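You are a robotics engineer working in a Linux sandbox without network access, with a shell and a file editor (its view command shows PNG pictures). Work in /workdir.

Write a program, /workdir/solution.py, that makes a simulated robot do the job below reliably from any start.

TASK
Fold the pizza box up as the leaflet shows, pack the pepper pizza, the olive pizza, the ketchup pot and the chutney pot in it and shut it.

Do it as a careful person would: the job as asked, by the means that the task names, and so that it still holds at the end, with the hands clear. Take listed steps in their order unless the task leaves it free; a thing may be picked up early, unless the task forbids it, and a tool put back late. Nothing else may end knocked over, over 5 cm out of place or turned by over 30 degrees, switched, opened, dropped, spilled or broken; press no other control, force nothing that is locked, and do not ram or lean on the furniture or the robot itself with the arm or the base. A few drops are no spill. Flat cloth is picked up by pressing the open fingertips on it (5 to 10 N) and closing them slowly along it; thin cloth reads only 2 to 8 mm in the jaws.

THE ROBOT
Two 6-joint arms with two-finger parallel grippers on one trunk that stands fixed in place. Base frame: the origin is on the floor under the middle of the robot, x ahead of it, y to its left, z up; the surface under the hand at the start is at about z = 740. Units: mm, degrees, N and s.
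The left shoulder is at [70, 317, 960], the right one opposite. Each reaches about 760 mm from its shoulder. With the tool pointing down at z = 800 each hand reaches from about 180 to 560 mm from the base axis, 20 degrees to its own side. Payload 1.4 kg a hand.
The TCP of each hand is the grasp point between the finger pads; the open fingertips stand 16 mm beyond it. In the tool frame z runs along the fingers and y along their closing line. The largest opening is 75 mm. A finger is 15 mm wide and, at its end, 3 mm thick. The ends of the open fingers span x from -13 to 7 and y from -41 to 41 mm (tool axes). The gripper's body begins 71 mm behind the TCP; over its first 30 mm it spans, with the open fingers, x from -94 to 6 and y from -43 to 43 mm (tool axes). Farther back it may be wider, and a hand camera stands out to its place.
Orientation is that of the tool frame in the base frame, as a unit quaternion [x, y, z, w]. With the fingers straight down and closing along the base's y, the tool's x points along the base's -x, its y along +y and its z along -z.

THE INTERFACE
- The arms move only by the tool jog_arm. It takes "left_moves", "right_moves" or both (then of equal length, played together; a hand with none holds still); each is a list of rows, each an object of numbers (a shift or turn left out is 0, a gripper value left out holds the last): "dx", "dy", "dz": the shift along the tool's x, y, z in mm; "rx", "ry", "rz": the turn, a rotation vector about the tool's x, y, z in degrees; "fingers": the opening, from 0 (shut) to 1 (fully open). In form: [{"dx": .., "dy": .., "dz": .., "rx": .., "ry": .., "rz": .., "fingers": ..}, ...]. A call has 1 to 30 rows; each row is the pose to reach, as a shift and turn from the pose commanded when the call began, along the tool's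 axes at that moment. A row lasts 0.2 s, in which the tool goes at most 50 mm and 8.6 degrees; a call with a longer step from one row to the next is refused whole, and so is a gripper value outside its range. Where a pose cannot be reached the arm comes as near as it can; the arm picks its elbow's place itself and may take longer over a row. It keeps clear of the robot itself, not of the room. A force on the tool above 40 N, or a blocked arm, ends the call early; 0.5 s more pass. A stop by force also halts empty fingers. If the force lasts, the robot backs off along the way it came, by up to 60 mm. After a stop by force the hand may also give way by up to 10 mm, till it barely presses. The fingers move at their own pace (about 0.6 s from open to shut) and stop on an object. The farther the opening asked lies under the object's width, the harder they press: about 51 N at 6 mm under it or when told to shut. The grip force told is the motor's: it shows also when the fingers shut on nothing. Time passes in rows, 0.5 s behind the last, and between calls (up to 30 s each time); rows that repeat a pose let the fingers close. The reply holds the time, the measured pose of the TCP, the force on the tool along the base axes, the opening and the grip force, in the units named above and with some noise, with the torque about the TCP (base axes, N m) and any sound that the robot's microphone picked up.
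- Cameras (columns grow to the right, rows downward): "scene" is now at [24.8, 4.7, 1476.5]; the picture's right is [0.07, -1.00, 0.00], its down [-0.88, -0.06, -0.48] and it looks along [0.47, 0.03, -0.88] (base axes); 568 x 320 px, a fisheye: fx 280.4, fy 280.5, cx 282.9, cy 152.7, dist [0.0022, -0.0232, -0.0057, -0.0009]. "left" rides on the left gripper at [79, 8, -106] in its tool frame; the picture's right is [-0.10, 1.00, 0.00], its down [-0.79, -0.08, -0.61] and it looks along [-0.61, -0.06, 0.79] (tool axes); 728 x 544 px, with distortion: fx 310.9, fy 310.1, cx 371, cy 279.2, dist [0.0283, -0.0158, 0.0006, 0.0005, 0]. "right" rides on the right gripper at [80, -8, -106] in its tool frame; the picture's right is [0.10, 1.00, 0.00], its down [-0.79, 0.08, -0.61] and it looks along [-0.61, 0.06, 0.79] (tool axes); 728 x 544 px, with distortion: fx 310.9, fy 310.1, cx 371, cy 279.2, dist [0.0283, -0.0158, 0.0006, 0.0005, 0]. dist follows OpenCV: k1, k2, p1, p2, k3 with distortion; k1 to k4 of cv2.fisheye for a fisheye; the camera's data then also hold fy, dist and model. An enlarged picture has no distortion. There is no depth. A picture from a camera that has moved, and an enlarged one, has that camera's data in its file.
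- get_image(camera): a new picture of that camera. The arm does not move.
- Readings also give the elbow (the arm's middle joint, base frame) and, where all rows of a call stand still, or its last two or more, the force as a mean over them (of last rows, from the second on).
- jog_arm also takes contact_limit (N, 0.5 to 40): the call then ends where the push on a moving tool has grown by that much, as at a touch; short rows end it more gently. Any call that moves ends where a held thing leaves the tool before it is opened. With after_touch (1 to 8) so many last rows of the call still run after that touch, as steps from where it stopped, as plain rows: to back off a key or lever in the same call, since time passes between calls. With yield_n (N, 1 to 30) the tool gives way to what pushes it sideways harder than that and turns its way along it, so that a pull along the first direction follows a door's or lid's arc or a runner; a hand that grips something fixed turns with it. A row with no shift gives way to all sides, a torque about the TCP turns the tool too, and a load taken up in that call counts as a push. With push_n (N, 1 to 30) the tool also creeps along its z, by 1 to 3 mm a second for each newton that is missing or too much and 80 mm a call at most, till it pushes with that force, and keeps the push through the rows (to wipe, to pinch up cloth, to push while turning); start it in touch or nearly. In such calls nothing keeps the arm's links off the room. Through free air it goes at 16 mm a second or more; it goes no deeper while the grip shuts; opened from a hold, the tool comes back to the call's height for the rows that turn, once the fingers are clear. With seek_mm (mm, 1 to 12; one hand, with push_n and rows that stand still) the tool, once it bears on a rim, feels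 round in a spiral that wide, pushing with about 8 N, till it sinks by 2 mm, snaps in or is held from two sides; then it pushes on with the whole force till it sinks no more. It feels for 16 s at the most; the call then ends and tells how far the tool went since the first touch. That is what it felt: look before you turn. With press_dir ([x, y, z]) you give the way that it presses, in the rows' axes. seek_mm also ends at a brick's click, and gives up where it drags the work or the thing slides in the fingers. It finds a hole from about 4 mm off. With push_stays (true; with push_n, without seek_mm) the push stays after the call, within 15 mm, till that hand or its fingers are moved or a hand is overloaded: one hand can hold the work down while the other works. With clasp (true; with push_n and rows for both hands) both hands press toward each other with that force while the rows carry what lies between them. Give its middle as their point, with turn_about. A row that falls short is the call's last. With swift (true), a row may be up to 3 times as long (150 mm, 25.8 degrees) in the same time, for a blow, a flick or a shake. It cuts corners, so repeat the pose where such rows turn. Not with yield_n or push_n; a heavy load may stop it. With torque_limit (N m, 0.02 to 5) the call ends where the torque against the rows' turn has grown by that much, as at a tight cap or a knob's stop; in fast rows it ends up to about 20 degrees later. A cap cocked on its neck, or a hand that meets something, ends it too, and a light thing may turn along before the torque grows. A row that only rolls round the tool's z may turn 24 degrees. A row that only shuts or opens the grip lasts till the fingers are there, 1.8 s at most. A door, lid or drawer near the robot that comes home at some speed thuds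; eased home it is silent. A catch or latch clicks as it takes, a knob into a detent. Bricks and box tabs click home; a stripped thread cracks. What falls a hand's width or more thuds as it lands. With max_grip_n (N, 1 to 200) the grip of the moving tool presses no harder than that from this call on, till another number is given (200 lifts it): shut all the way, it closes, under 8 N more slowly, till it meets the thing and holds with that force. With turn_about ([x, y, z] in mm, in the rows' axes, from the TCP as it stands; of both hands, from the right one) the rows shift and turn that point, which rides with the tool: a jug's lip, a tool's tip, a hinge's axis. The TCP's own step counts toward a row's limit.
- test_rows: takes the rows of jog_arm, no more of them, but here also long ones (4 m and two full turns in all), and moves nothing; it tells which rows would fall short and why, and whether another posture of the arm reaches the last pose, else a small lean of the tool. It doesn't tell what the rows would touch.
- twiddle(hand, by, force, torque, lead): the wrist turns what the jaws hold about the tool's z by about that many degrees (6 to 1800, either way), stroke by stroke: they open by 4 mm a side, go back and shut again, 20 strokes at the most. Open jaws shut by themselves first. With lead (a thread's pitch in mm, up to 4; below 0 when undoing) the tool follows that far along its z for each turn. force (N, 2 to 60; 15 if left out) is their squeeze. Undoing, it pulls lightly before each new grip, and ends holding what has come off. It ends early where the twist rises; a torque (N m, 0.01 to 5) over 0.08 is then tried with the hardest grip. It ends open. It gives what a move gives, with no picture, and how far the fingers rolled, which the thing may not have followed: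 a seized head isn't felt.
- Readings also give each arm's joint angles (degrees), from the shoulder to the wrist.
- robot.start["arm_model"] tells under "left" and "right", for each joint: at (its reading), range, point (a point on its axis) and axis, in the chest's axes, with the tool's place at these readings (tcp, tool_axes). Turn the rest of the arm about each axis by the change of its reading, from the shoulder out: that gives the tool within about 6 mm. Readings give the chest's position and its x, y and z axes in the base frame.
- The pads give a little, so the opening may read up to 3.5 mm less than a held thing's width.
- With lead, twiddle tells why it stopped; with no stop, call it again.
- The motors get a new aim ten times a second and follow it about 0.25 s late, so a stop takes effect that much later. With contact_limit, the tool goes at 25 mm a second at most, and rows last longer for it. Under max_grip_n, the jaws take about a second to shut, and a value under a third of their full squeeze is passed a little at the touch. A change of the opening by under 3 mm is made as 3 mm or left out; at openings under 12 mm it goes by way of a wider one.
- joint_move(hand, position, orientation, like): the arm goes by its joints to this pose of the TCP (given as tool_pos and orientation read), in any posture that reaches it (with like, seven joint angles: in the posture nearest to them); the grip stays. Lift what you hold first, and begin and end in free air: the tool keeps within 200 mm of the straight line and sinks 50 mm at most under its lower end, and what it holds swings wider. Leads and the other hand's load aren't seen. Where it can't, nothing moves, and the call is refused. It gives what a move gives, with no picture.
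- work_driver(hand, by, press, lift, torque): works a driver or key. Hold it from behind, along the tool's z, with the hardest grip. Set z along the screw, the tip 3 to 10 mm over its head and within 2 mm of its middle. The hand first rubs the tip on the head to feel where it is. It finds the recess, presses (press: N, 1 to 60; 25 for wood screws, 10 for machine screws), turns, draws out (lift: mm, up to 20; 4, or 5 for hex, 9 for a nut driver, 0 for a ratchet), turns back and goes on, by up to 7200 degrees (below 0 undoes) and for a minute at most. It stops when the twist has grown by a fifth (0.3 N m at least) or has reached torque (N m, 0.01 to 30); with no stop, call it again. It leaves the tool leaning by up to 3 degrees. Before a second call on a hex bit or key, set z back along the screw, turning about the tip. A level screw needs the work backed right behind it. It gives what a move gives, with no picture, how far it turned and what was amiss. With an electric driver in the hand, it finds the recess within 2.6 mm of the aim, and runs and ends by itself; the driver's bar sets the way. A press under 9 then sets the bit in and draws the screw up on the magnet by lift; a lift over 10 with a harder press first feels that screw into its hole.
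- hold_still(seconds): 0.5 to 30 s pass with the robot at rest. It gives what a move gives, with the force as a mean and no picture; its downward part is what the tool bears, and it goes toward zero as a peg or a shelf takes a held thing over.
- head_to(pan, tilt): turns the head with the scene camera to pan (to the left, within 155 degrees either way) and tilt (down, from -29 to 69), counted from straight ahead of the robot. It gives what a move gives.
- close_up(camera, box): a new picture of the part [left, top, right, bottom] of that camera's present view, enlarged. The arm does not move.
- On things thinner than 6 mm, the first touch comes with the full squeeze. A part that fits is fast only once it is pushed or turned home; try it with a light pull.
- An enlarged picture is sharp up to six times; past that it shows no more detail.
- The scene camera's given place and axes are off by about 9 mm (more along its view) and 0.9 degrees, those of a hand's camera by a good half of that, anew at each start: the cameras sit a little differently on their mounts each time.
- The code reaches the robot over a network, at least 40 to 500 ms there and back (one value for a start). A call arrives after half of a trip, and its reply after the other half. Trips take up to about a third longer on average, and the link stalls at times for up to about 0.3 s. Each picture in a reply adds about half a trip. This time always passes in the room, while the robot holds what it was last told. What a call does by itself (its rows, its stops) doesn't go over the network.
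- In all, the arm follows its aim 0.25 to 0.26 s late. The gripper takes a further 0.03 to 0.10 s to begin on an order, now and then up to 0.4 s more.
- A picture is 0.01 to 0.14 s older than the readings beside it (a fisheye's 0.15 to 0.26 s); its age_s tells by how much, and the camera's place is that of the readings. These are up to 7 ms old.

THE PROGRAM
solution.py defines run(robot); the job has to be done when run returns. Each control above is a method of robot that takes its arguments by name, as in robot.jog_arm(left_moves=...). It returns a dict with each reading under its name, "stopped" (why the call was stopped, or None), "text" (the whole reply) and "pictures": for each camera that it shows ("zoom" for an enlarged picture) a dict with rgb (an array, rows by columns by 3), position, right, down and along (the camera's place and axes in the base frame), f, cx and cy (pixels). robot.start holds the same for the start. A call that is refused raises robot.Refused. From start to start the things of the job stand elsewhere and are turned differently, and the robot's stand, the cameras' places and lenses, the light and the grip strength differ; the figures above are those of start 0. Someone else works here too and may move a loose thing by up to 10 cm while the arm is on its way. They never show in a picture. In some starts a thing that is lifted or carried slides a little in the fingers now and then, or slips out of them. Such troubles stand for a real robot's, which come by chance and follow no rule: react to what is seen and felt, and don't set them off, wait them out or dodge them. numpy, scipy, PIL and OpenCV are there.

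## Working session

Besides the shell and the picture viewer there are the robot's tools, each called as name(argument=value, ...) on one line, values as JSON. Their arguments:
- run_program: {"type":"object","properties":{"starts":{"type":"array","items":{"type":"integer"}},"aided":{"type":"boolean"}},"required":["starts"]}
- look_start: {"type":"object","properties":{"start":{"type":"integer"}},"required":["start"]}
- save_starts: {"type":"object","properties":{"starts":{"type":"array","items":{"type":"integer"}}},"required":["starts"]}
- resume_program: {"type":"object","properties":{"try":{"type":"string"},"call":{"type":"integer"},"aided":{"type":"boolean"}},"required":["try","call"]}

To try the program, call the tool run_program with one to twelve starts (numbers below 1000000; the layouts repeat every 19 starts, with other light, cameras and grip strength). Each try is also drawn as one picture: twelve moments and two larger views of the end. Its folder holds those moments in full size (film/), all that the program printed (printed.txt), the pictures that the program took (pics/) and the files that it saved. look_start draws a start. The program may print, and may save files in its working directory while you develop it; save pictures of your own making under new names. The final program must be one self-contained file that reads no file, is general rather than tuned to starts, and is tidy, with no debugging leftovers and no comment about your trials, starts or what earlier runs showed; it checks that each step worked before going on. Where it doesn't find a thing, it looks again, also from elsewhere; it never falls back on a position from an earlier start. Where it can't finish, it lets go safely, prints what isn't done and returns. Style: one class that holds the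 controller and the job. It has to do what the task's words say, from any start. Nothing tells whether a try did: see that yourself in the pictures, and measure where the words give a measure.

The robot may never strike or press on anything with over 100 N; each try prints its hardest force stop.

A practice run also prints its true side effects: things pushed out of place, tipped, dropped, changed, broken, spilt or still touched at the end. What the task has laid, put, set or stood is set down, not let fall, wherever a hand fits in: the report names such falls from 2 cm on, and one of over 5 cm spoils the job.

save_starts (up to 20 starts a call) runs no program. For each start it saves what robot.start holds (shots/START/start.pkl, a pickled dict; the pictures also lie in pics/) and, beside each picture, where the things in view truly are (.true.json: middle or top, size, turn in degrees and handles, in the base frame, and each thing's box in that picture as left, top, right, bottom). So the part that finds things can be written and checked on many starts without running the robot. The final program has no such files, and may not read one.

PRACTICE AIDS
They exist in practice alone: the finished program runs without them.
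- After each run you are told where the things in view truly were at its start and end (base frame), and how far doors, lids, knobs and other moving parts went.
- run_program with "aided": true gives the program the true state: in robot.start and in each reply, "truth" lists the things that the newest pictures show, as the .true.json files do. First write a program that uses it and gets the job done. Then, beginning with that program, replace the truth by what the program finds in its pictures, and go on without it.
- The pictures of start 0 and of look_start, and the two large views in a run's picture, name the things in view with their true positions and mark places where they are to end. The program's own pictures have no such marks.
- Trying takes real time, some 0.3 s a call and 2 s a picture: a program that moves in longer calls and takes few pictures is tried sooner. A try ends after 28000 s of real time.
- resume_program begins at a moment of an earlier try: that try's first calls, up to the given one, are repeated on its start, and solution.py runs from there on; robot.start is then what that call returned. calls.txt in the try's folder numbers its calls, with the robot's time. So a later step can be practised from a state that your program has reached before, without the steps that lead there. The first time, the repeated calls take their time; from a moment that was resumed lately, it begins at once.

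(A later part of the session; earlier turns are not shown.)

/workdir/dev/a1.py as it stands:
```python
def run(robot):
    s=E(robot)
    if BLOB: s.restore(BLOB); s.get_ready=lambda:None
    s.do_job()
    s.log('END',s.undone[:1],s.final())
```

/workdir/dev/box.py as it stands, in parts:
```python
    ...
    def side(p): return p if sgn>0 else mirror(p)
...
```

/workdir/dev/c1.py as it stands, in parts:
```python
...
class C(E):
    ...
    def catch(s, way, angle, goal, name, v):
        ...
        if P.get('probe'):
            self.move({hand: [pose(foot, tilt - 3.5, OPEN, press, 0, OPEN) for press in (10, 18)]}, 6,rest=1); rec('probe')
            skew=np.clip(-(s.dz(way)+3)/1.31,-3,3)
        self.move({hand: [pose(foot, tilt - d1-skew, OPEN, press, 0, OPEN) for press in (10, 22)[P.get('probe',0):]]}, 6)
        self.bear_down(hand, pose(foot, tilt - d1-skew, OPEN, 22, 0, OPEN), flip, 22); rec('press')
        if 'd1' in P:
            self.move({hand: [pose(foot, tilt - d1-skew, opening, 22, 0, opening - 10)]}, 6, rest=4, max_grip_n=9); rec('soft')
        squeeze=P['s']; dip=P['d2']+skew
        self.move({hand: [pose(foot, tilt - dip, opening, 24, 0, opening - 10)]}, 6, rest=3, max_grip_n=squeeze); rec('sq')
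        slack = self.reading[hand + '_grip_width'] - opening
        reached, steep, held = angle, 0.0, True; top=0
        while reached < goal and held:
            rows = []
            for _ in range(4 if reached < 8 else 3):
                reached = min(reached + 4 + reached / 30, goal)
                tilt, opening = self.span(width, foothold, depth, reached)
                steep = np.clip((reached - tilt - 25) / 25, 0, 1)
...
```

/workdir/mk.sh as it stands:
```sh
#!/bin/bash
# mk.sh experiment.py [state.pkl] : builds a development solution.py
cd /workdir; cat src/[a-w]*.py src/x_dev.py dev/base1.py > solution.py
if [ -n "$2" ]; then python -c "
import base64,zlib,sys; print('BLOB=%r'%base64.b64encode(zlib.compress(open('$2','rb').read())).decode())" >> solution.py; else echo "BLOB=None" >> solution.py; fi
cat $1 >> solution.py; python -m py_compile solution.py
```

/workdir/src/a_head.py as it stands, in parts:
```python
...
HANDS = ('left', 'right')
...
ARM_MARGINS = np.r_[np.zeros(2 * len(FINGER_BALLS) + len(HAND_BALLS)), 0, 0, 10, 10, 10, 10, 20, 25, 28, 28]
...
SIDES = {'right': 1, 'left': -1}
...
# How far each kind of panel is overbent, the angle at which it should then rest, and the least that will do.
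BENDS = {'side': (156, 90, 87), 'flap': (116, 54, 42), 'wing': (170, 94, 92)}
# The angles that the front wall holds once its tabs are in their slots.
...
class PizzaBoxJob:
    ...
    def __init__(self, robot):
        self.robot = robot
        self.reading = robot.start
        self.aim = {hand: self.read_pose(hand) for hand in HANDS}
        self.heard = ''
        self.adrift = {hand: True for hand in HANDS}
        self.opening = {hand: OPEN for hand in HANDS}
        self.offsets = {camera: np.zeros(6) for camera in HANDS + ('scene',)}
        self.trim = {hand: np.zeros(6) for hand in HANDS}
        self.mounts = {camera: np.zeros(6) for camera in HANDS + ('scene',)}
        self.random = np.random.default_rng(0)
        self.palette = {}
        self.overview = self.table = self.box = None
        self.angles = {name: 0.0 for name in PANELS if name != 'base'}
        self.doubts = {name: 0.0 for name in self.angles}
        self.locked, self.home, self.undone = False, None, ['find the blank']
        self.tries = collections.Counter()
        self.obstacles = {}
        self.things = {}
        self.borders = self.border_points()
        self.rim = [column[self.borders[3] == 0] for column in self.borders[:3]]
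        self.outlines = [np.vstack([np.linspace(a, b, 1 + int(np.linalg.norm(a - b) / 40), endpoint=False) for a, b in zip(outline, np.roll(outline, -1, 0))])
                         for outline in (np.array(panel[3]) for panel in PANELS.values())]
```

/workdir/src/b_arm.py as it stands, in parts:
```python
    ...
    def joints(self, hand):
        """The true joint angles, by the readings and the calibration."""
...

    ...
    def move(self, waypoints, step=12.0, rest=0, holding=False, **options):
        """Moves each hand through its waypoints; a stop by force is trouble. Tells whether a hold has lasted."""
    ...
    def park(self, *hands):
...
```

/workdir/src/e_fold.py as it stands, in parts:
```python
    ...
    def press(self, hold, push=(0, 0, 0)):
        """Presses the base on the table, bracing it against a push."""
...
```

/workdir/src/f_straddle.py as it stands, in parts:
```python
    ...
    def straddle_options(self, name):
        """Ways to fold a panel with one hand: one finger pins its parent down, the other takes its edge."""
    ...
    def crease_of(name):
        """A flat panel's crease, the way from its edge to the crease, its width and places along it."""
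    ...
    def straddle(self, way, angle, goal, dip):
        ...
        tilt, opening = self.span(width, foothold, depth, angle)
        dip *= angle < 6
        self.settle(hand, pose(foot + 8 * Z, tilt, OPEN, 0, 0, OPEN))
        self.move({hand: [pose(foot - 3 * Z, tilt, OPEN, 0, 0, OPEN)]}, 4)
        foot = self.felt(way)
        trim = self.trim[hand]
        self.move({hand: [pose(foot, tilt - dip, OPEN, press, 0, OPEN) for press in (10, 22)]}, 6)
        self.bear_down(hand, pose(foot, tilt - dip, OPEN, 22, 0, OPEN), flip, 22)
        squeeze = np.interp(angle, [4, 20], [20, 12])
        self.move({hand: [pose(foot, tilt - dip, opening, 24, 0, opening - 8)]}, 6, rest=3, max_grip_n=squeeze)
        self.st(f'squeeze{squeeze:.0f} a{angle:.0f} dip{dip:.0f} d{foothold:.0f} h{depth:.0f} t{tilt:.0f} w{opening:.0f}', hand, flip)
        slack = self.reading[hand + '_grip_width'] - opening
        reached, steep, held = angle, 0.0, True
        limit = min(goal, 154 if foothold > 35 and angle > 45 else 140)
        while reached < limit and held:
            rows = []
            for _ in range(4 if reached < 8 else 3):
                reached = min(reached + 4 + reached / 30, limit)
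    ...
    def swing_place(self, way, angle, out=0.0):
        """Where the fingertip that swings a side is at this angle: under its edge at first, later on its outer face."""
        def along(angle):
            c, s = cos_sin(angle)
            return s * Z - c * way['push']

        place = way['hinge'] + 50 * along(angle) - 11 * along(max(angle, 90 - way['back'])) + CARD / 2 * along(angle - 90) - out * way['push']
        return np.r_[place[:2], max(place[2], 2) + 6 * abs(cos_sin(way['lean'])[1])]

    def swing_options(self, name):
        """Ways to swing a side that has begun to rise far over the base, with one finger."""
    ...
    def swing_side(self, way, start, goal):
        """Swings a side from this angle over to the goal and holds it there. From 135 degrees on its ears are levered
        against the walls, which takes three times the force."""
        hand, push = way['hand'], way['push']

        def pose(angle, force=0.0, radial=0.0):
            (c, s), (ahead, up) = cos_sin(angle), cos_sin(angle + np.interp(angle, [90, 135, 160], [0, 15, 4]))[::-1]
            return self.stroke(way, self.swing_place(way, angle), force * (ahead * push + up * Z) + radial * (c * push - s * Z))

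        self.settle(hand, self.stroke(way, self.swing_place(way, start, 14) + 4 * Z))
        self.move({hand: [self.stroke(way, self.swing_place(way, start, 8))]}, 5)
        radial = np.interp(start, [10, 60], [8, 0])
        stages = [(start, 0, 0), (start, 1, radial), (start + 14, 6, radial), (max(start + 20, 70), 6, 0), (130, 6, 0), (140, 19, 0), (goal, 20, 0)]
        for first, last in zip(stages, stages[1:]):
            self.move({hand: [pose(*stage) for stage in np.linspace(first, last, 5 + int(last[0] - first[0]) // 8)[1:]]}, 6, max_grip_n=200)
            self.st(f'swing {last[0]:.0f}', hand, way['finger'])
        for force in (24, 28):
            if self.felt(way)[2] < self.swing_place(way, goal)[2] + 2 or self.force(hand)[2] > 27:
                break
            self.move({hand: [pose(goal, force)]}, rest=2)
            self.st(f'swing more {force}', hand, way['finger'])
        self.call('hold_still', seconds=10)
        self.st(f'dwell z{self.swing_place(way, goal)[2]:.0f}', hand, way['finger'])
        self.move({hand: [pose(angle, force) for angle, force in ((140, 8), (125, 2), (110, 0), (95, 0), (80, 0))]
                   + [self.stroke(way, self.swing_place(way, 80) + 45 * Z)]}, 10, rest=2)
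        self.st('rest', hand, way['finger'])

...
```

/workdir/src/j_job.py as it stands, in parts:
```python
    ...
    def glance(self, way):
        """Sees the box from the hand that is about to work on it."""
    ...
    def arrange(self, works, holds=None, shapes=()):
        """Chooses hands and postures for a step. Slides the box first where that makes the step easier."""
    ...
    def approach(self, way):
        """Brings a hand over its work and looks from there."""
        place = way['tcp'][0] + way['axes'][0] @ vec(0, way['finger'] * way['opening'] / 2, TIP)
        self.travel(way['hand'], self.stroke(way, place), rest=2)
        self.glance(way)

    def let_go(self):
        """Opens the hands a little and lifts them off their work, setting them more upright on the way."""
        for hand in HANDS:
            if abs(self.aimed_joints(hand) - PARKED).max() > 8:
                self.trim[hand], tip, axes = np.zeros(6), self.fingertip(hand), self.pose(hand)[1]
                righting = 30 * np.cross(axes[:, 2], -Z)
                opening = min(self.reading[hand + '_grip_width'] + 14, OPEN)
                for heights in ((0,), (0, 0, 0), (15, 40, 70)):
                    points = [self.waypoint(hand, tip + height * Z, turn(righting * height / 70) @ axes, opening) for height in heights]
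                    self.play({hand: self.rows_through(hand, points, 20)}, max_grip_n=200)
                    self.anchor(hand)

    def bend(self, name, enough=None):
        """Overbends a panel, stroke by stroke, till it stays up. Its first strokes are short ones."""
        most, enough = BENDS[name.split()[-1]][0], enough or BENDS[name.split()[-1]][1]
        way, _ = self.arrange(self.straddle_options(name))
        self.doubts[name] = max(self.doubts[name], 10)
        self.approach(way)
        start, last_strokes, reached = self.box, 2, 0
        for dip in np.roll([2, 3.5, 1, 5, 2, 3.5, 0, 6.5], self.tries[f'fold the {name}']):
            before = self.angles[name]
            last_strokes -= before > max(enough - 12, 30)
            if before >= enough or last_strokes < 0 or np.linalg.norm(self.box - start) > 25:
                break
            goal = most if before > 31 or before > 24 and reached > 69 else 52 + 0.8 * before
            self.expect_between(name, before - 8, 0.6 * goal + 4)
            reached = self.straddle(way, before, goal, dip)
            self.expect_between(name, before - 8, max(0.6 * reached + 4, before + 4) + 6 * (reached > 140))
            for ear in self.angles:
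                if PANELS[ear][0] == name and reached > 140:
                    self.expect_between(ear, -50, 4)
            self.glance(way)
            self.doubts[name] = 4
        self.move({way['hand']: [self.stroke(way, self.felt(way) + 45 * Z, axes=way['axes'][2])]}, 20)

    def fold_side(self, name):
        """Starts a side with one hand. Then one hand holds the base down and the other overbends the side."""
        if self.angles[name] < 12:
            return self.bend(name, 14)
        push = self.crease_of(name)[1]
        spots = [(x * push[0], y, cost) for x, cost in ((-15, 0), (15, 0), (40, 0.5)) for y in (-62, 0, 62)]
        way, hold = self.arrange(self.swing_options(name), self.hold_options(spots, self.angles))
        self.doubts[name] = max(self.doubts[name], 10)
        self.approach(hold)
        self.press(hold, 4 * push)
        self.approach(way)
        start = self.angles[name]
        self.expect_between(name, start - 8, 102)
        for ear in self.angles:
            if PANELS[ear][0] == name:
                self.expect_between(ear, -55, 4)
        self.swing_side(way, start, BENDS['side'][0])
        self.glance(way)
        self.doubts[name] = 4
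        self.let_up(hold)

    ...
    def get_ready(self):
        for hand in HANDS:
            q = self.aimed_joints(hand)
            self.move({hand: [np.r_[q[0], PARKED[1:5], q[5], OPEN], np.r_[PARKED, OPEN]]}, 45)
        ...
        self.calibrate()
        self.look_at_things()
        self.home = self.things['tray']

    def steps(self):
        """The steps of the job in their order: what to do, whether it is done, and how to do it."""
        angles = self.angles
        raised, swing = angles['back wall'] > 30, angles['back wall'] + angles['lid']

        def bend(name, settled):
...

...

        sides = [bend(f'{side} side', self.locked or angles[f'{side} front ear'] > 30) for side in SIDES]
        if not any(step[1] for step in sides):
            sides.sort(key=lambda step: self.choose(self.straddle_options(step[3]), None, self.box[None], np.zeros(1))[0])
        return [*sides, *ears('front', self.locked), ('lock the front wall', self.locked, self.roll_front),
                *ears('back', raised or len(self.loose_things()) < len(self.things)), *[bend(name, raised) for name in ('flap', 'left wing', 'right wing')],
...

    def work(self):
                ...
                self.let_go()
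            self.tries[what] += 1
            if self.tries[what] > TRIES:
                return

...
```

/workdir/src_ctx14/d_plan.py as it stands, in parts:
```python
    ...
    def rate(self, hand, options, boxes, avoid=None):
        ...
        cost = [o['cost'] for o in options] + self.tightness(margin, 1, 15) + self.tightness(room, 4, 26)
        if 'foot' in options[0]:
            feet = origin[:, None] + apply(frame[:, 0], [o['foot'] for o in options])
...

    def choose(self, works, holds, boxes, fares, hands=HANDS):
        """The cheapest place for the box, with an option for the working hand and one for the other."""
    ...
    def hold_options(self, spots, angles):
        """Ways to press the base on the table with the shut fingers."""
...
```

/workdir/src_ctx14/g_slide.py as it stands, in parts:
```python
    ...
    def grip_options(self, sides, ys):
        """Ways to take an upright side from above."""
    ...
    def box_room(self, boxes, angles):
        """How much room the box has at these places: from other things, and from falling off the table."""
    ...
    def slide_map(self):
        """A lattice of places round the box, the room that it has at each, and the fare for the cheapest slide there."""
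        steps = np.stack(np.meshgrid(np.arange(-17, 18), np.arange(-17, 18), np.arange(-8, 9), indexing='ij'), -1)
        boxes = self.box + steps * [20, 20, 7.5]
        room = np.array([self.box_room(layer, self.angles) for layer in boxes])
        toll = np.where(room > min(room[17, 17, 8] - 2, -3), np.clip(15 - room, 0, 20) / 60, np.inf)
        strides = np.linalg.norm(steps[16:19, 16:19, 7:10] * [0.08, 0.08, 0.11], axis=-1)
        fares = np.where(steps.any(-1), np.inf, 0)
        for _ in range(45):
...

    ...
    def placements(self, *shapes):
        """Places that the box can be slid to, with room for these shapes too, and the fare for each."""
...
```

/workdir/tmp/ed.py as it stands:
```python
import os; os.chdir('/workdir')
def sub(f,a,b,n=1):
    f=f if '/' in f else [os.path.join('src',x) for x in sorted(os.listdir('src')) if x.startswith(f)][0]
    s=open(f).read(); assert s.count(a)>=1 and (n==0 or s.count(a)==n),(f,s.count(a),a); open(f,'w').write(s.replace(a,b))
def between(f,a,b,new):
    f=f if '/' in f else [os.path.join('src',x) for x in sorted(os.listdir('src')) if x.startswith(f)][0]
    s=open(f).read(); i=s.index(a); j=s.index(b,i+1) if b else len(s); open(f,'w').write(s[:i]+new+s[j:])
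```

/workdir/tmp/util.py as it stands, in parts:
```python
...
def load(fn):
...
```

```bash
cd /workdir; for d in runs/081_start*; do echo -n "${d##*start}: "; grep -E "\] (plan .*'back'|swing|dwell|rest)" $d/log.txt | sed -E "s/^\[[0-9 s]*\] //; s/plan ([lr])[a-z]+ side ([0-9.]+) (.)\{'back': ([0-9]+), 'lean': (-?[0-9]+).*/\n  \1S \2 \3 b\4 l\5/; s/swing ([0-9]+) .*[LR]S=([0-9]+).*box\[(.*)\]/\1:\2/; s/swing [0-9]+ .*//; s/swing more ([0-9]+).*/m\1/; s/dwell z([0-9]+) . tip \[ *([-0-9.]+) +[-0-9.]+ +([-0-9.]+) *\] F \[ *([-0-9.]+) +[-0-9.]+ +([-0-9.]+) *\].*/dw x\2 z\3 F\4,\5/; s/rest .*[LR]S=([0-9]+).*/=\1/; s/rest .*/=same/" | tr '\n' ' '; echo; done | sed 's/  */ /g' | cut -c1-330
```

```text
19: =22 lS 1.81 l b18 l-26 21:25 35:41 70:71 130:128 140:141 156:147 dw x-63.1 z17.5 F-5.,11.3 =94 =same 
21: rS 0.88 l b32 l-26 23:28 37:48 70:61 tilt1 130:123 140:139 156:149 dw x65.5 z13.2 F6.5,16.5 =95 lS 2.88 r b18 l26 29:31 70:74 130:133 140:142 156:150 dw x-61.3 z15.8 F-4.2,10.9 =95 
24: lS 1.35 r b18 l-13 21:24 35:38 70:74 130:132 140:141 156:149 dw x-63.4 z16.2 F-4.1,9.9 =94 rS 0.76 l b32 l26 22:27 36:49 70:62 tilt1 130:126 140:139 156:148 dw x72.1 z19.6 F12.1,25. =88 
26: lS 1.35 r b18 l-13 31:32 70:69 130:131 140:142 156:149 dw x-61.2 z14.4 F-2.6,11.5 =94 rS 0.19 l b32 l13 20:26 34:48 70:65 tilt1 130:127 140:140 156:150 dw x67.2 z15.7 F7.6,20. =91 
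28: =same =23 lS 0.88 r b32 l-13 14:19 28:34 70:63 130:130 140:140 156:148 dw x-68.2 z13.7 F-3.3,13.6 =95 rS 0.17 l b32 l0 25:31 39:55 70:63 tilt1 130:125 140:139 156:151 dw x65.6 z13.7 F2.4,12.8 =94 
29: =same =same =22 =same =same =same =19 lS 1.87 r b18 l13 22:24 36:41 70:71 130:127 140:140 156:148 dw x-60.8 z13. F-4.9,16.7 =92 rS 0.84 l b32 l26 19:27 33:49 70:64 tilt1 130:129 140:140 156:148 dw x73. z16.7 F10.9,24.6 =88 
30: =25 rS 0.76 l b32 l26 15:23 29:40 70:62 tilt2 130:128 140:140 156:148 dw x66.7 z19. F11.4,26. =88 lS 1.38 r b18 l-13 25:27 39:44 70:72 130:128 140:140 156:149 dw x-63.5 z15.3 F-4.2,10.8 =94 
33: lS 4.44 r b18 l26 14:17 28:35 70:75 130:131 140:142 156:149 dw x-62.5 z16.9 F-4.9,12. =95 rS 0.89 r b32 l13 18:22 32:44 70:68 130:124 140:137 156:148 dw x65.1 z17.9 F3.7,13. =91 
36: =19 rS 0.26 l b32 l13 14:19 28:39 70:63 tilt1 130:131 140:143 156:152 dw x72.4 z13.1 F9.3,23.2 =92 lS 1.91 r b18 l26 33:36 70:72 130:130 140:141 156:148 dw x-67.4 z16.4 F-4.7,16.1 =90 
37: lS 0.59 r b32 l-13 16:23 30:40 70:67 130:128 140:139 156:150 dw x-66.9 z15.4 F-3.5,13. =94 =22 rS 0.16 l b32 l0 27:27 41:51 70:62 tilt1 130:121 140:137 156:148 dw x68.7 z15. F3.,11.8 =93 
```

```bash
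cd /workdir; for s in 19 28 29 37; do grep -B2 "STOPPED.*force" runs/081_start$s/log.txt | grep -v KEY | sed -E 's/ +/ /g; s/stopped in//; s/the force on the tool passed//' | cut -c1-210; done;  for d in runs/080_start*; do grep -v KEY $d/log.txt | grep -B1 "STOPPED.*force" | grep -v "^--" | paste - - | sed -E 's/ +/ /g; s/^\[([0-9]+) [0-9]+s\] (.{28}).*\t\[([0-9]+) .*STOPPED stopped in (row [0-9]+ .....).*/\1 \2 -> \3 \4/' | cut -c1-70 | head -5; done
```

```text
[49 102s] CATCH B LS l 0 from 0 seen 0 top 16 rest 6 skew 0.0 | touch:dz-3.5,d18,w75,g0,f9,a0 press:dz-2.0,d17,w75,g0,f19,a0 sq:dz-1.9,d17,w67,g14,f22,a1 17:dz11.0,d16,w63,g15,f17,a16 31:dz19.1,d19,w58,g0,f18,a
[50 102s] fit 5 left 11.0 [ 1.2 1.5 -0.9 -0.4] {'LS': 1} {} 89
[52 106s] STOPPED  row 3 (left hand):  its limit a [([3.4, -1.0, -2.6], array([-146.4, -55.7, 14.8]))]
--
[321 644s] STOPPED  row 7 (right hand):  its limit [([1.2, -2.0, 23.6], array([125.6, 58.3, 1.8]))]
[144 248s] CATCH D RS r 0 from 2 seen 2 top 2 rest 2 skew 2.0 | touch:dz-4.5,d20,w75,g0,f12,a2 probe:dz-5.7,d17,w74,g0,f24,a2 press:dz-4.8,d18,w74,g0,f24,a2 soft:dz-2.4,d5,w59,g3,f22,a2 sq:dz-2.1,d7,w59,g3,f22,
[145 248s] fit 15 right 11.0 [ 0.3 2.5 0.6 -0.8] {'RS': 3} {} 91
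[157 264s] STOPPED  row 1 (right hand):  its limit [([-6.3, -4.9, 3.6], array([118. , -59.7, 14.7]))]
[143 242s] CATCH D RS r 0 from 0 seen 0 top 1 rest 1 skew 1.7 | touch:dz-3.0,d19,w74,g0,f9,a0 probe:dz-5.3,d14,w74,g0,f28,a0 press:dz-4.3,d15,w74,g0,f22,a0 soft:dz-1.8,d4,w59,g6,f21,a0 sq:dz-1.7,d5,w58,g0,f18,a
[144 242s] fit 16 right 11.0 [-1.9 -1.8 1.3 -0.8] {'RS': 2} {} 92
[155 254s] STOPPED  row 2 (right hand):  its limit [([-1.6, 0.1, 4.6], array([118.9, -56.9, 8.3]))]
[99 167s] CATCH C RS r 0 from 1 seen 1 top 16 rest 8 skew 0.0 | touch:dz-2.9,d18,w75,g0,f5,a1 press:dz-2.8,d15,w74,g0,f22,a1 soft:dz-1.8,d7,w59,g5,f21,a0 sq:dz-1.6,d9,w59,g4,f21,a1 18:dz11.1,d12,w58,g12,f16,a16
[100 167s] fit 10 right 11.0 [1.2 5.5 0.7 0.2] {'RS': 2} {} 88
[108 179s] STOPPED  row 3 (right hand):  its limit [([-2.8, -0.7, 4.3], array([114.1, -59.2, 13.5]))]
496 fit 43 right 11.0 [ 0.5 -0.1 -> 504 row 7 (righ
511 fit 45 right 11.0 [ 1.5 -0.8 -> 517 row 6 (righ
[875 1558s] snap	[877 1567s] STOPPED stopped in row 11 (right hand): t
1263 eased 5 l tip [ -0.7 -101.5  -> 1264 row 8 (righ
723 to 154 t37 w20 l tip [ 64.9  -> 724 row 6 (left
1259 eased 5 l tip [ -0.3 -97.1 7 -> 1260 row 4 (left
108 to 85 t28 w51 r tip [78.9 -1 -> 109 row 2 (righ
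1178 over 150 l tip [-16.9 -75.4  -> 1180 row 3 (left
759 to 118 t35 w41 r tip [63.1 6 -> 760 row 3 (righ
791 fit 71 right 11.0 [-0. 3.7 0 -> 792 row 2 (left
846 fit 78 right 11.0 [-0.7 2.5  -> 847 row 2 (left
870 fit 81 right 11.0 [ 0.1 2.9  -> 871 row 2 (left
894 fit 84 right 11.0 [-0.5 2.9  -> 895 row 2 (left
136 over 22 19 felt 169 from 161 -> 137 row 4 (righ
1442 table r tip [ 3.6 340.3 0.8] -> 1443 row 9 (righ
692 pinch l tip [ 27. -96.6 40.2 -> 693 row 3 (left
177 fit 16 right 11.0 [-5.4 -1.6 -> 185 row 6 (righ
[592 977s] over -2 17 felt 172 from 159 r30 r tip [-81.8 63.9 7.4] F [
328 over 22 19 felt 169 from 161 -> 329 row 4 (righ
```

```bash
cd /workdir; sed -n 44,54p runs/081_start19/calls.txt | cut -c1-200; sed -n 100,109p runs/081_start37/calls.txt | cut -c1-100; tmp/g 081_start19 40 53 "KEY|STOP|UNSET" 200; grep -h "STOPPED.*force" runs/081_start19/log.txt | head -1 | cut -c1-50; grep -h TROUBLE runs/081_start19/log.txt | head -1;  grep -h "KEY" runs/081_start*/log.txt | sed -E 's/^\[[0-9 s]*\] KEY //; s/[0-9.]+/N/g' | cut -c1-110 | sort | uniq -c | sort -rn | head
```

```text
44 91.9 s jog_arm
45 93.5 s jog_arm
46 95.1 s jog_arm
47 97.9 s jog_arm
48 99.8 s jog_arm
49 102.2 s jog_arm
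50 102.4 s get_image
51 104.0 s joint_move
52 105.9 s jog_arm
53 106.8 s jog_arm
54 108.2 s jog_arm
100 167.3 s get_image
101 168.9 s joint_move
102 170.4 s jog_arm
103 171.5 s jog_arm
104 172.8 s jog_arm
105 174.1 s jog_arm
106 175.5 s jog_arm
107 177.5 s jog_arm
108 179.3 s jog_arm
109 180.4 s jog_arm
52 STOPPED  3 (left hand): the force on the tool passed its limit a [([3.4, -1.0, -2.6], ([-146.4, -55.7, 14.8]))]
[52 106s] STOPPED stopped in row 3 (left hand): th
[52 106s] TROUBLE Trouble('the arm was stopped: stopped in row 3 (left hand): the force on the tool passed its limit at 40 N (the readings are from after the stop); the commanded pose is now the measured one')
    571 jog_arm stops so far N, the hardest at N N
     36 joint_move stops so far N, the hardest at N N
      7 hold_still stops so far N, the hardest at N N
      4 jog_arm stopped in row N (right hand) the force on the tool passed its limit at N N (the readings are from aft
      1 jog_arm stopped in row N (left hand) the force on the tool passed its limit at N N (the readings are from afte
```

```bash
cd /workdir; tmp/g 081_start21 0 400 "place|slid|tray seen|LOOKED" 170 | head -24; python - <<'E'
import pickle,glob,numpy as np
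last=None
for f in sorted(glob.glob('runs/081_start21/rec_*')):
    r=pickle.load(open(f,'rb')); t=r['tthings'].get('ketchup pot')
    if t is not None and (last is None or abs(t-last)[:2].max()>3): print(f[-12:],t.round(),r['tbox'].round()); last=t
E
```

```text
6 tray seen scene 0.26 [475 150 26.7]
36 tray seen scene 0.26 [490 153 25.8]
37 tray seen scene 0.37 [-2 -0.1]
39 place left side inf 1.58 [443.6 -232.9 165.3] box [483.6 -292.9 165.3]
39 slide left side 1.0 8 r{'spot': [-40.0, -40.0, 3.0]} box [483.6 -292.9 165.3]
46 slid r [-40.7 -40.6 2.2] F [-8.5 3.9 14.6] w 74.9 g 0.0 box[447 -241 169]
236 LOOKED left side RS=21 LS=15 RW=18 F=15 LW=5 box[440 -241 168] SEEN F13 RS21 RW17 LS14 LW5
236 place left side inf 4.45 [384.4 -185.5 212.9] box [444.4 -245.5 167.9]
236 slide left side 1.0 8 r{'spot': [-40.0, -40.0, 3.0]} box [444.4 -245.5 167.9]
243 slid r [-45.2 -40 1.1] F [-6.9 6.3 16.2] w 74.9 g 0.1 box[387 -191 176]
246 place left side inf 4.76 [390.9 -175.5 213.1] box [391 -195.5 175.6]
246 slide left side 1.0 8 r{'spot': [-40.0, -40.0, 3.0]} box [391 -195.5 175.6]
253 slid r [-35.4 -34.9 4.8] F [7.8 9.1 22.3] w 73.8 g 0.0 box[385 -180 176]
257 place left side inf 4.76 [390 -184.2 212.8] box [390 -184.2 175.2]
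257 slide left side 1.0 8 r{'spot': [-40.0, -40.0, 3.0]} box [390 -184.2 175.2]
264 slid r [-46 -33.7 1.5] F [-0.7 9.3 20 ] w 74.5 g 0.1 box[385 -180 176]
268 LOOKED right side RS=21 LS=15 RW=18 F=15 LW=5 box[385 -180 176] SEEN F13 RS21 RW20 LS14 LW4
268 place right side inf 2.39 [449.7 -244.2 160.2] box [389.7 -184.2 175.2]
268 slide right side 1.0 8 r{'spot': [-40.0, -40.0, 3.0]} box [389.7 -184.2 175.2]
275 slid r [-44.1 -40.2 2.1] F [8.5 0.1 9.6] w 74.9 g 0.0 box[438 -223 167]
305 LOOKED left side RS=95 RFE=-42 RBE=-42 LS=15 RW=18 F=15 LW=5 box[444 -221 164] SEEN F13 RS95 RFE-43 RBE-39 RW20 LS14 LW4
305 place left side inf 5.06 [388.2 -225.5 163.4] box [448.2 -225.5 163.4]
305 slide left side 0.0 8 r{'spot': [99.0, -55.0, 30.8], 'side': 'right'} box [448.2 -225.5 163.4]
315 slid r [98 -55.1 30 ] F [-2.2 -2.4 -3.5] w 2.4 g 24.2 box[388 -218 165]
0038_001.pkl [497.  54.  26.] [ 485. -294.  165.]
0246_029.pkl [494.  70.  24.] [ 392. -195.  175.]
0256_031.pkl [495.  78.  24.] [ 391. -184.  175.]
```

```bash
cd /workdir; cat > tmp/p15b.py <<'E'
from ed import *
sub('f_','radial = np.interp(start, [10, 60], [8, 0])',"radial = np.interp(start, [10, 60], [8 if way['back'] < 25 else 4, 0])")
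sub('f_',"- 11 * along(max","- 10 * along(max")
sub('f_','opening, 24, 0, opening - 8)]}, 6, rest=3','opening, 24, 0, opening - 10)]}, 6, rest=3')
sub('f_',"        squeeze = np.interp(angle, [4, 20], [20, 12])","        squeeze = np.interp(angle, [6, 20], [20, 12])")
sub('j_','np.roll([2, 3.5, 1, 5, 2, 3.5, 0, 6.5], self.tries[f\'fold the {name}\'])','(0.2, 0.2, 0.8, 0.2, -0.4, 0.2, 1.3, 0.2, 0.8, 0.2)')
sub('j_','''            self.glance(way)
            self.doubts[name] = 4
        self.move({way''','''            self.glance(way)
        self.doubts[name] = 4
        self.move({way''')
between('j_','    def fold_side(self','        self.doubts[name] = max(self.doubts[name], 10)\n        self.approach(hold)','''    def side_options(self, name):
        inward = self.crease_of(name)[1][0]
        spots = [(x * inward, y, cost) for x, cost in ((-15, 0), (15, 0), (40, 0.5)) for y in (-62, 0, 62)]
        return self.swing_options(name), self.hold_options(spots, self.angles)

    def fold_side(self, name):
        """Starts a side with one hand. Then one hand holds the base down and the other overbends the side."""
        if self.angles[name] < 12:
            self.bend(name, 14)
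            if self.angles[name] < 12:
                return
            self.park(*HANDS)
        try:
            way, hold = self.arrange(*self.side_options(name))
        except Trouble:
            if self.angles[name] > 55:
                raise
            return self.bend(name, 60)
''')
sub('j_','self.press(hold, 4 * push)',"self.press(hold, 4 * way['push'])")
sub('j_','''        sides = [bend(f'{side} side', self.locked or angles[f'{side} front ear'] > 30) for side in SIDES]
        if not any(step[1] for step in sides):
            sides.sort(key=lambda step: self.choose(self.straddle_options(step[3]), None, self.box[None], np.zeros(1))[0])
''','''        sides = [bend(f'{side} side', self.locked or angles[f'{side} front ear'] > 30) for side in self.sides]
''')
sub('j_','''        self.home = self.things['tray']
''','''        self.home = self.things['tray']
        places = self.placements()
        self.sides.sort(key=lambda side: self.choose(*self.side_options(f'{side} side'), *places)[0]
                        + self.choose(self.straddle_options(f'{side} side'), None, *places)[0])
''')
sub('a_','''        self.tries = collections.Counter()
''','''        self.sides = list(SIDES)
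        self.tries = collections.Counter()
        self.shunned = []
''')
sub('g_','''        steps = np.stack(np.meshgrid(np.arange(-17, 18), np.arange(-17, 18), np.arange(-8, 9), indexing='ij'), -1)
        boxes = self.box + steps * [20, 20, 7.5]
        room = np.array([self.box_room(layer, self.angles) for layer in boxes])
        toll = np.where(room > min(room[17, 17, 8] - 2, -3), np.clip(15 - room, 0, 20) / 60, np.inf)
        strides = np.linalg.norm(steps[16:19, 16:19, 7:10] * [0.08, 0.08, 0.11], axis=-1)
''','''        turns = 8 if self.grip_options(SIDES, (-55, 0, 55)) else 0
        steps = np.stack(np.meshgrid(np.arange(-17, 18), np.arange(-17, 18), np.arange(-turns, turns + 1), indexing='ij'), -1)
        boxes = self.box + steps * [20, 20, 7.5]
        room = np.array([self.box_room(layer, self.angles) for layer in boxes])
        toll = np.where(room > min(room[17, 17, turns] - 2, -3), np.clip(15 - room, 0, 20) / 60, np.inf)
        strides = np.linalg.norm((np.indices((3, 3, 3)).T - 1).T.transpose(1, 2, 3, 0) * [0.08, 0.08, 0.11], axis=-1)
''')
sub('g_','''(np.indices((3, 3, 3)).T - 1).T.transpose(1, 2, 3, 0) * [0.08, 0.08, 0.11], axis=-1)''','''np.moveaxis(np.indices((3, 3, 3)) - 1, 0, -1) * [0.08, 0.08, 0.11], axis=-1)''')
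sub('g_','''and the fare for the cheapest slide there."""''','''and the fare for the cheapest slide there.
        Without a side to take it by, it can't be turned."""''')
sub('d_','''        if 'foot' in options[0]:''','''        for posture in [posture for arm, posture in self.shunned if arm == hand]:
            cost = cost + np.maximum(1.2 - abs(q - posture).max(-1).min(-1) / 16, 0)
        if 'foot' in options[0]:''')
sub('j_','''        """Opens the hands a little and lifts them off their work, setting them more upright on the way."""''','''        """Opens the hands a little and lifts them off their work, setting them more upright on the way.
        Later plans shun the postures in which that was needed."""''')
sub('j_','''                self.trim[hand], tip, axes''','''                self.shunned.append((hand, self.joints(hand)))
                self.trim[hand], tip, axes''')
sub('j_','''            self.tries[what] += 1
''','''            else:
                self.shunned = []
            self.tries[what] += 1
''')
sub('a_',"'side': (156, 90, 87)","'side': (157, 90, 86)")
E
cd tmp; python p15b.py; cd ..; ./mk.sh dev/a1.py; timeout 500 python tmp/fake.py 7 2>&1 | tail -5; tail -5 tmp/fk/7/out.txt; grep -E "plan|place|TROUBLE|END" tmp/fk/7/log.txt | cut -c1-150 | head -24
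```

```text
== 7
6 0.0r 0.0l 0.0l 0.0l 0.0r 2.27r 2.27r 2.27r 2.29l 0.58l 1.77l 1.14r 0.59r 0.0r 0.27r 1.08r 0.35r 1.41l 0.31l 0.04l 0.07r 1.9l 0.0r 0.0r 0.0r 0.0r cpu 65
[912 1550s] END []  box[ 432. -180.  141.]
The box is folded, packed and shut.
[7 6s] place fold the right side inf 2.49 [ 452. -200.  141.] box [ 432. -180.  141.] cpu 3
[17 24s] plan fold the right side 0.0 r{'lean': 0, 'flip': -1}  box [ 452. -200.  141.] cpu 3
[51 72s] plan fold the right side 0.0 l{'back': 32, 'lean': 0, 'flip': -1} r{'spot': [-15.0, 62.0, 3.0]} box [ 452. -200.  141.] cpu 3
[77 120s] plan fold the right side 0.0 l{'back': 32, 'lean': 0, 'flip': -1} r{'spot': [-15.0, 62.0, 3.0]} box [ 452. -200.  141.] cpu 3
[104 167s] plan fold the right side 0.0 l{'back': 32, 'lean': 0, 'flip': -1} r{'spot': [-15.0, 62.0, 3.0]} box [ 452. -200.  141.] cpu 4
[131 213s] plan fold the left side 0.0 r{'lean': 0, 'flip': 1}  box [ 452. -200.  141.] cpu 4
[166 264s] place fold the left side 2.27 2.27 [ 452. -200.  141.] box [ 452. -200.  141.] cpu 7
[166 264s] plan fold the left side 2.27 r{'back': 18, 'lean': -26, 'flip': 1} l{'spot': [15.0, -62.0, 3.0]} box [ 452. -200.  141.] cpu 7
[193 318s] place fold the left side 2.27 2.27 [ 452. -200.  141.] box [ 452. -200.  141.] cpu 10
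[193 318s] plan fold the left side 2.27 r{'back': 18, 'lean': -26, 'flip': 1} l{'spot': [15.0, 0.0, 3.0]} box [ 452. -200.  141.] cpu 10
[221 372s] place fold the left side 2.27 2.27 [ 452. -200.  141.] box [ 452. -200.  141.] cpu 13
[221 372s] plan fold the left side 2.27 r{'back': 18, 'lean': -26, 'flip': 1} l{'spot': [15.0, -62.0, 3.0]} box [ 452. -200.  141.] cpu 13
[249 424s] place turn in the left front ear inf 5.13 [ 332.  -180.   193.5] box [ 452. -200.  141.] cpu 18
[260 444s] plan turn in the left front ear 2.29 l{'flip': 1, 'lean': 0, 'most': 145, 'askew': 0} r{'spot': [55.0, 60.0, 3.0]} box [ 332.  -180.   193.
[285 486s] place turn in the right front ear inf 2.59 [ 432.  -200.   148.5] box [ 332.  -180.   193.5] cpu 29
[296 506s] plan turn in the right front ear 0.58 l{'flip': -1, 'lean': -12, 'most': 145, 'askew': 24} r{'spot': [0.0, 60.0, 3.0]} box [ 432.  -200.   
[321 548s] place lock the front wall 1.77 1.77 [ 432.  -200.   148.5] box [ 432.  -200.   148.5] cpu 38
[321 548s] plan lock the front wall 1.77 l{'x': 20, 'lean': -26, 'flip': -1} r{'spot': [-55.0, 25.0, 3.0]} box [ 432.  -200.   148.5] cpu 38
[378 654s] plan turn in the left back ear 1.14 r{'flip': 1, 'lean': 0, 'most': 145, 'askew': 0} l{'spot': [55.0, -55.0, 3.0]} box [ 432.  -200.   148.
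[402 700s] place turn in the right back ear inf 2.68 [ 392. -140.  201.] box [ 432.  -200.   148.5] cpu 47
[413 720s] plan turn in the right back ear 0.59 r{'flip': -1, 'lean': -24, 'most': 145, 'askew': 0} l{'spot': [-55.0, -55.0, 3.0]} box [ 392. -140.  2
[438 762s] plan fold the flap 0.0 r{'lean': 0, 'flip': 1}  box [ 392. -140.  201.] cpu 49
[519 865s] plan fold the left wing 0.27 r{'lean': -13, 'flip': -1}  box [ 392. -140.  201.] cpu 49
[624 1025s] plan fold the right wing 1.08 r{'lean': -26, 'flip': 1}  box [ 392. -140.  201.] cpu 50
```

```bash
cd /workdir
./mk.sh dev/a1.py
```

```text
(no output)
```

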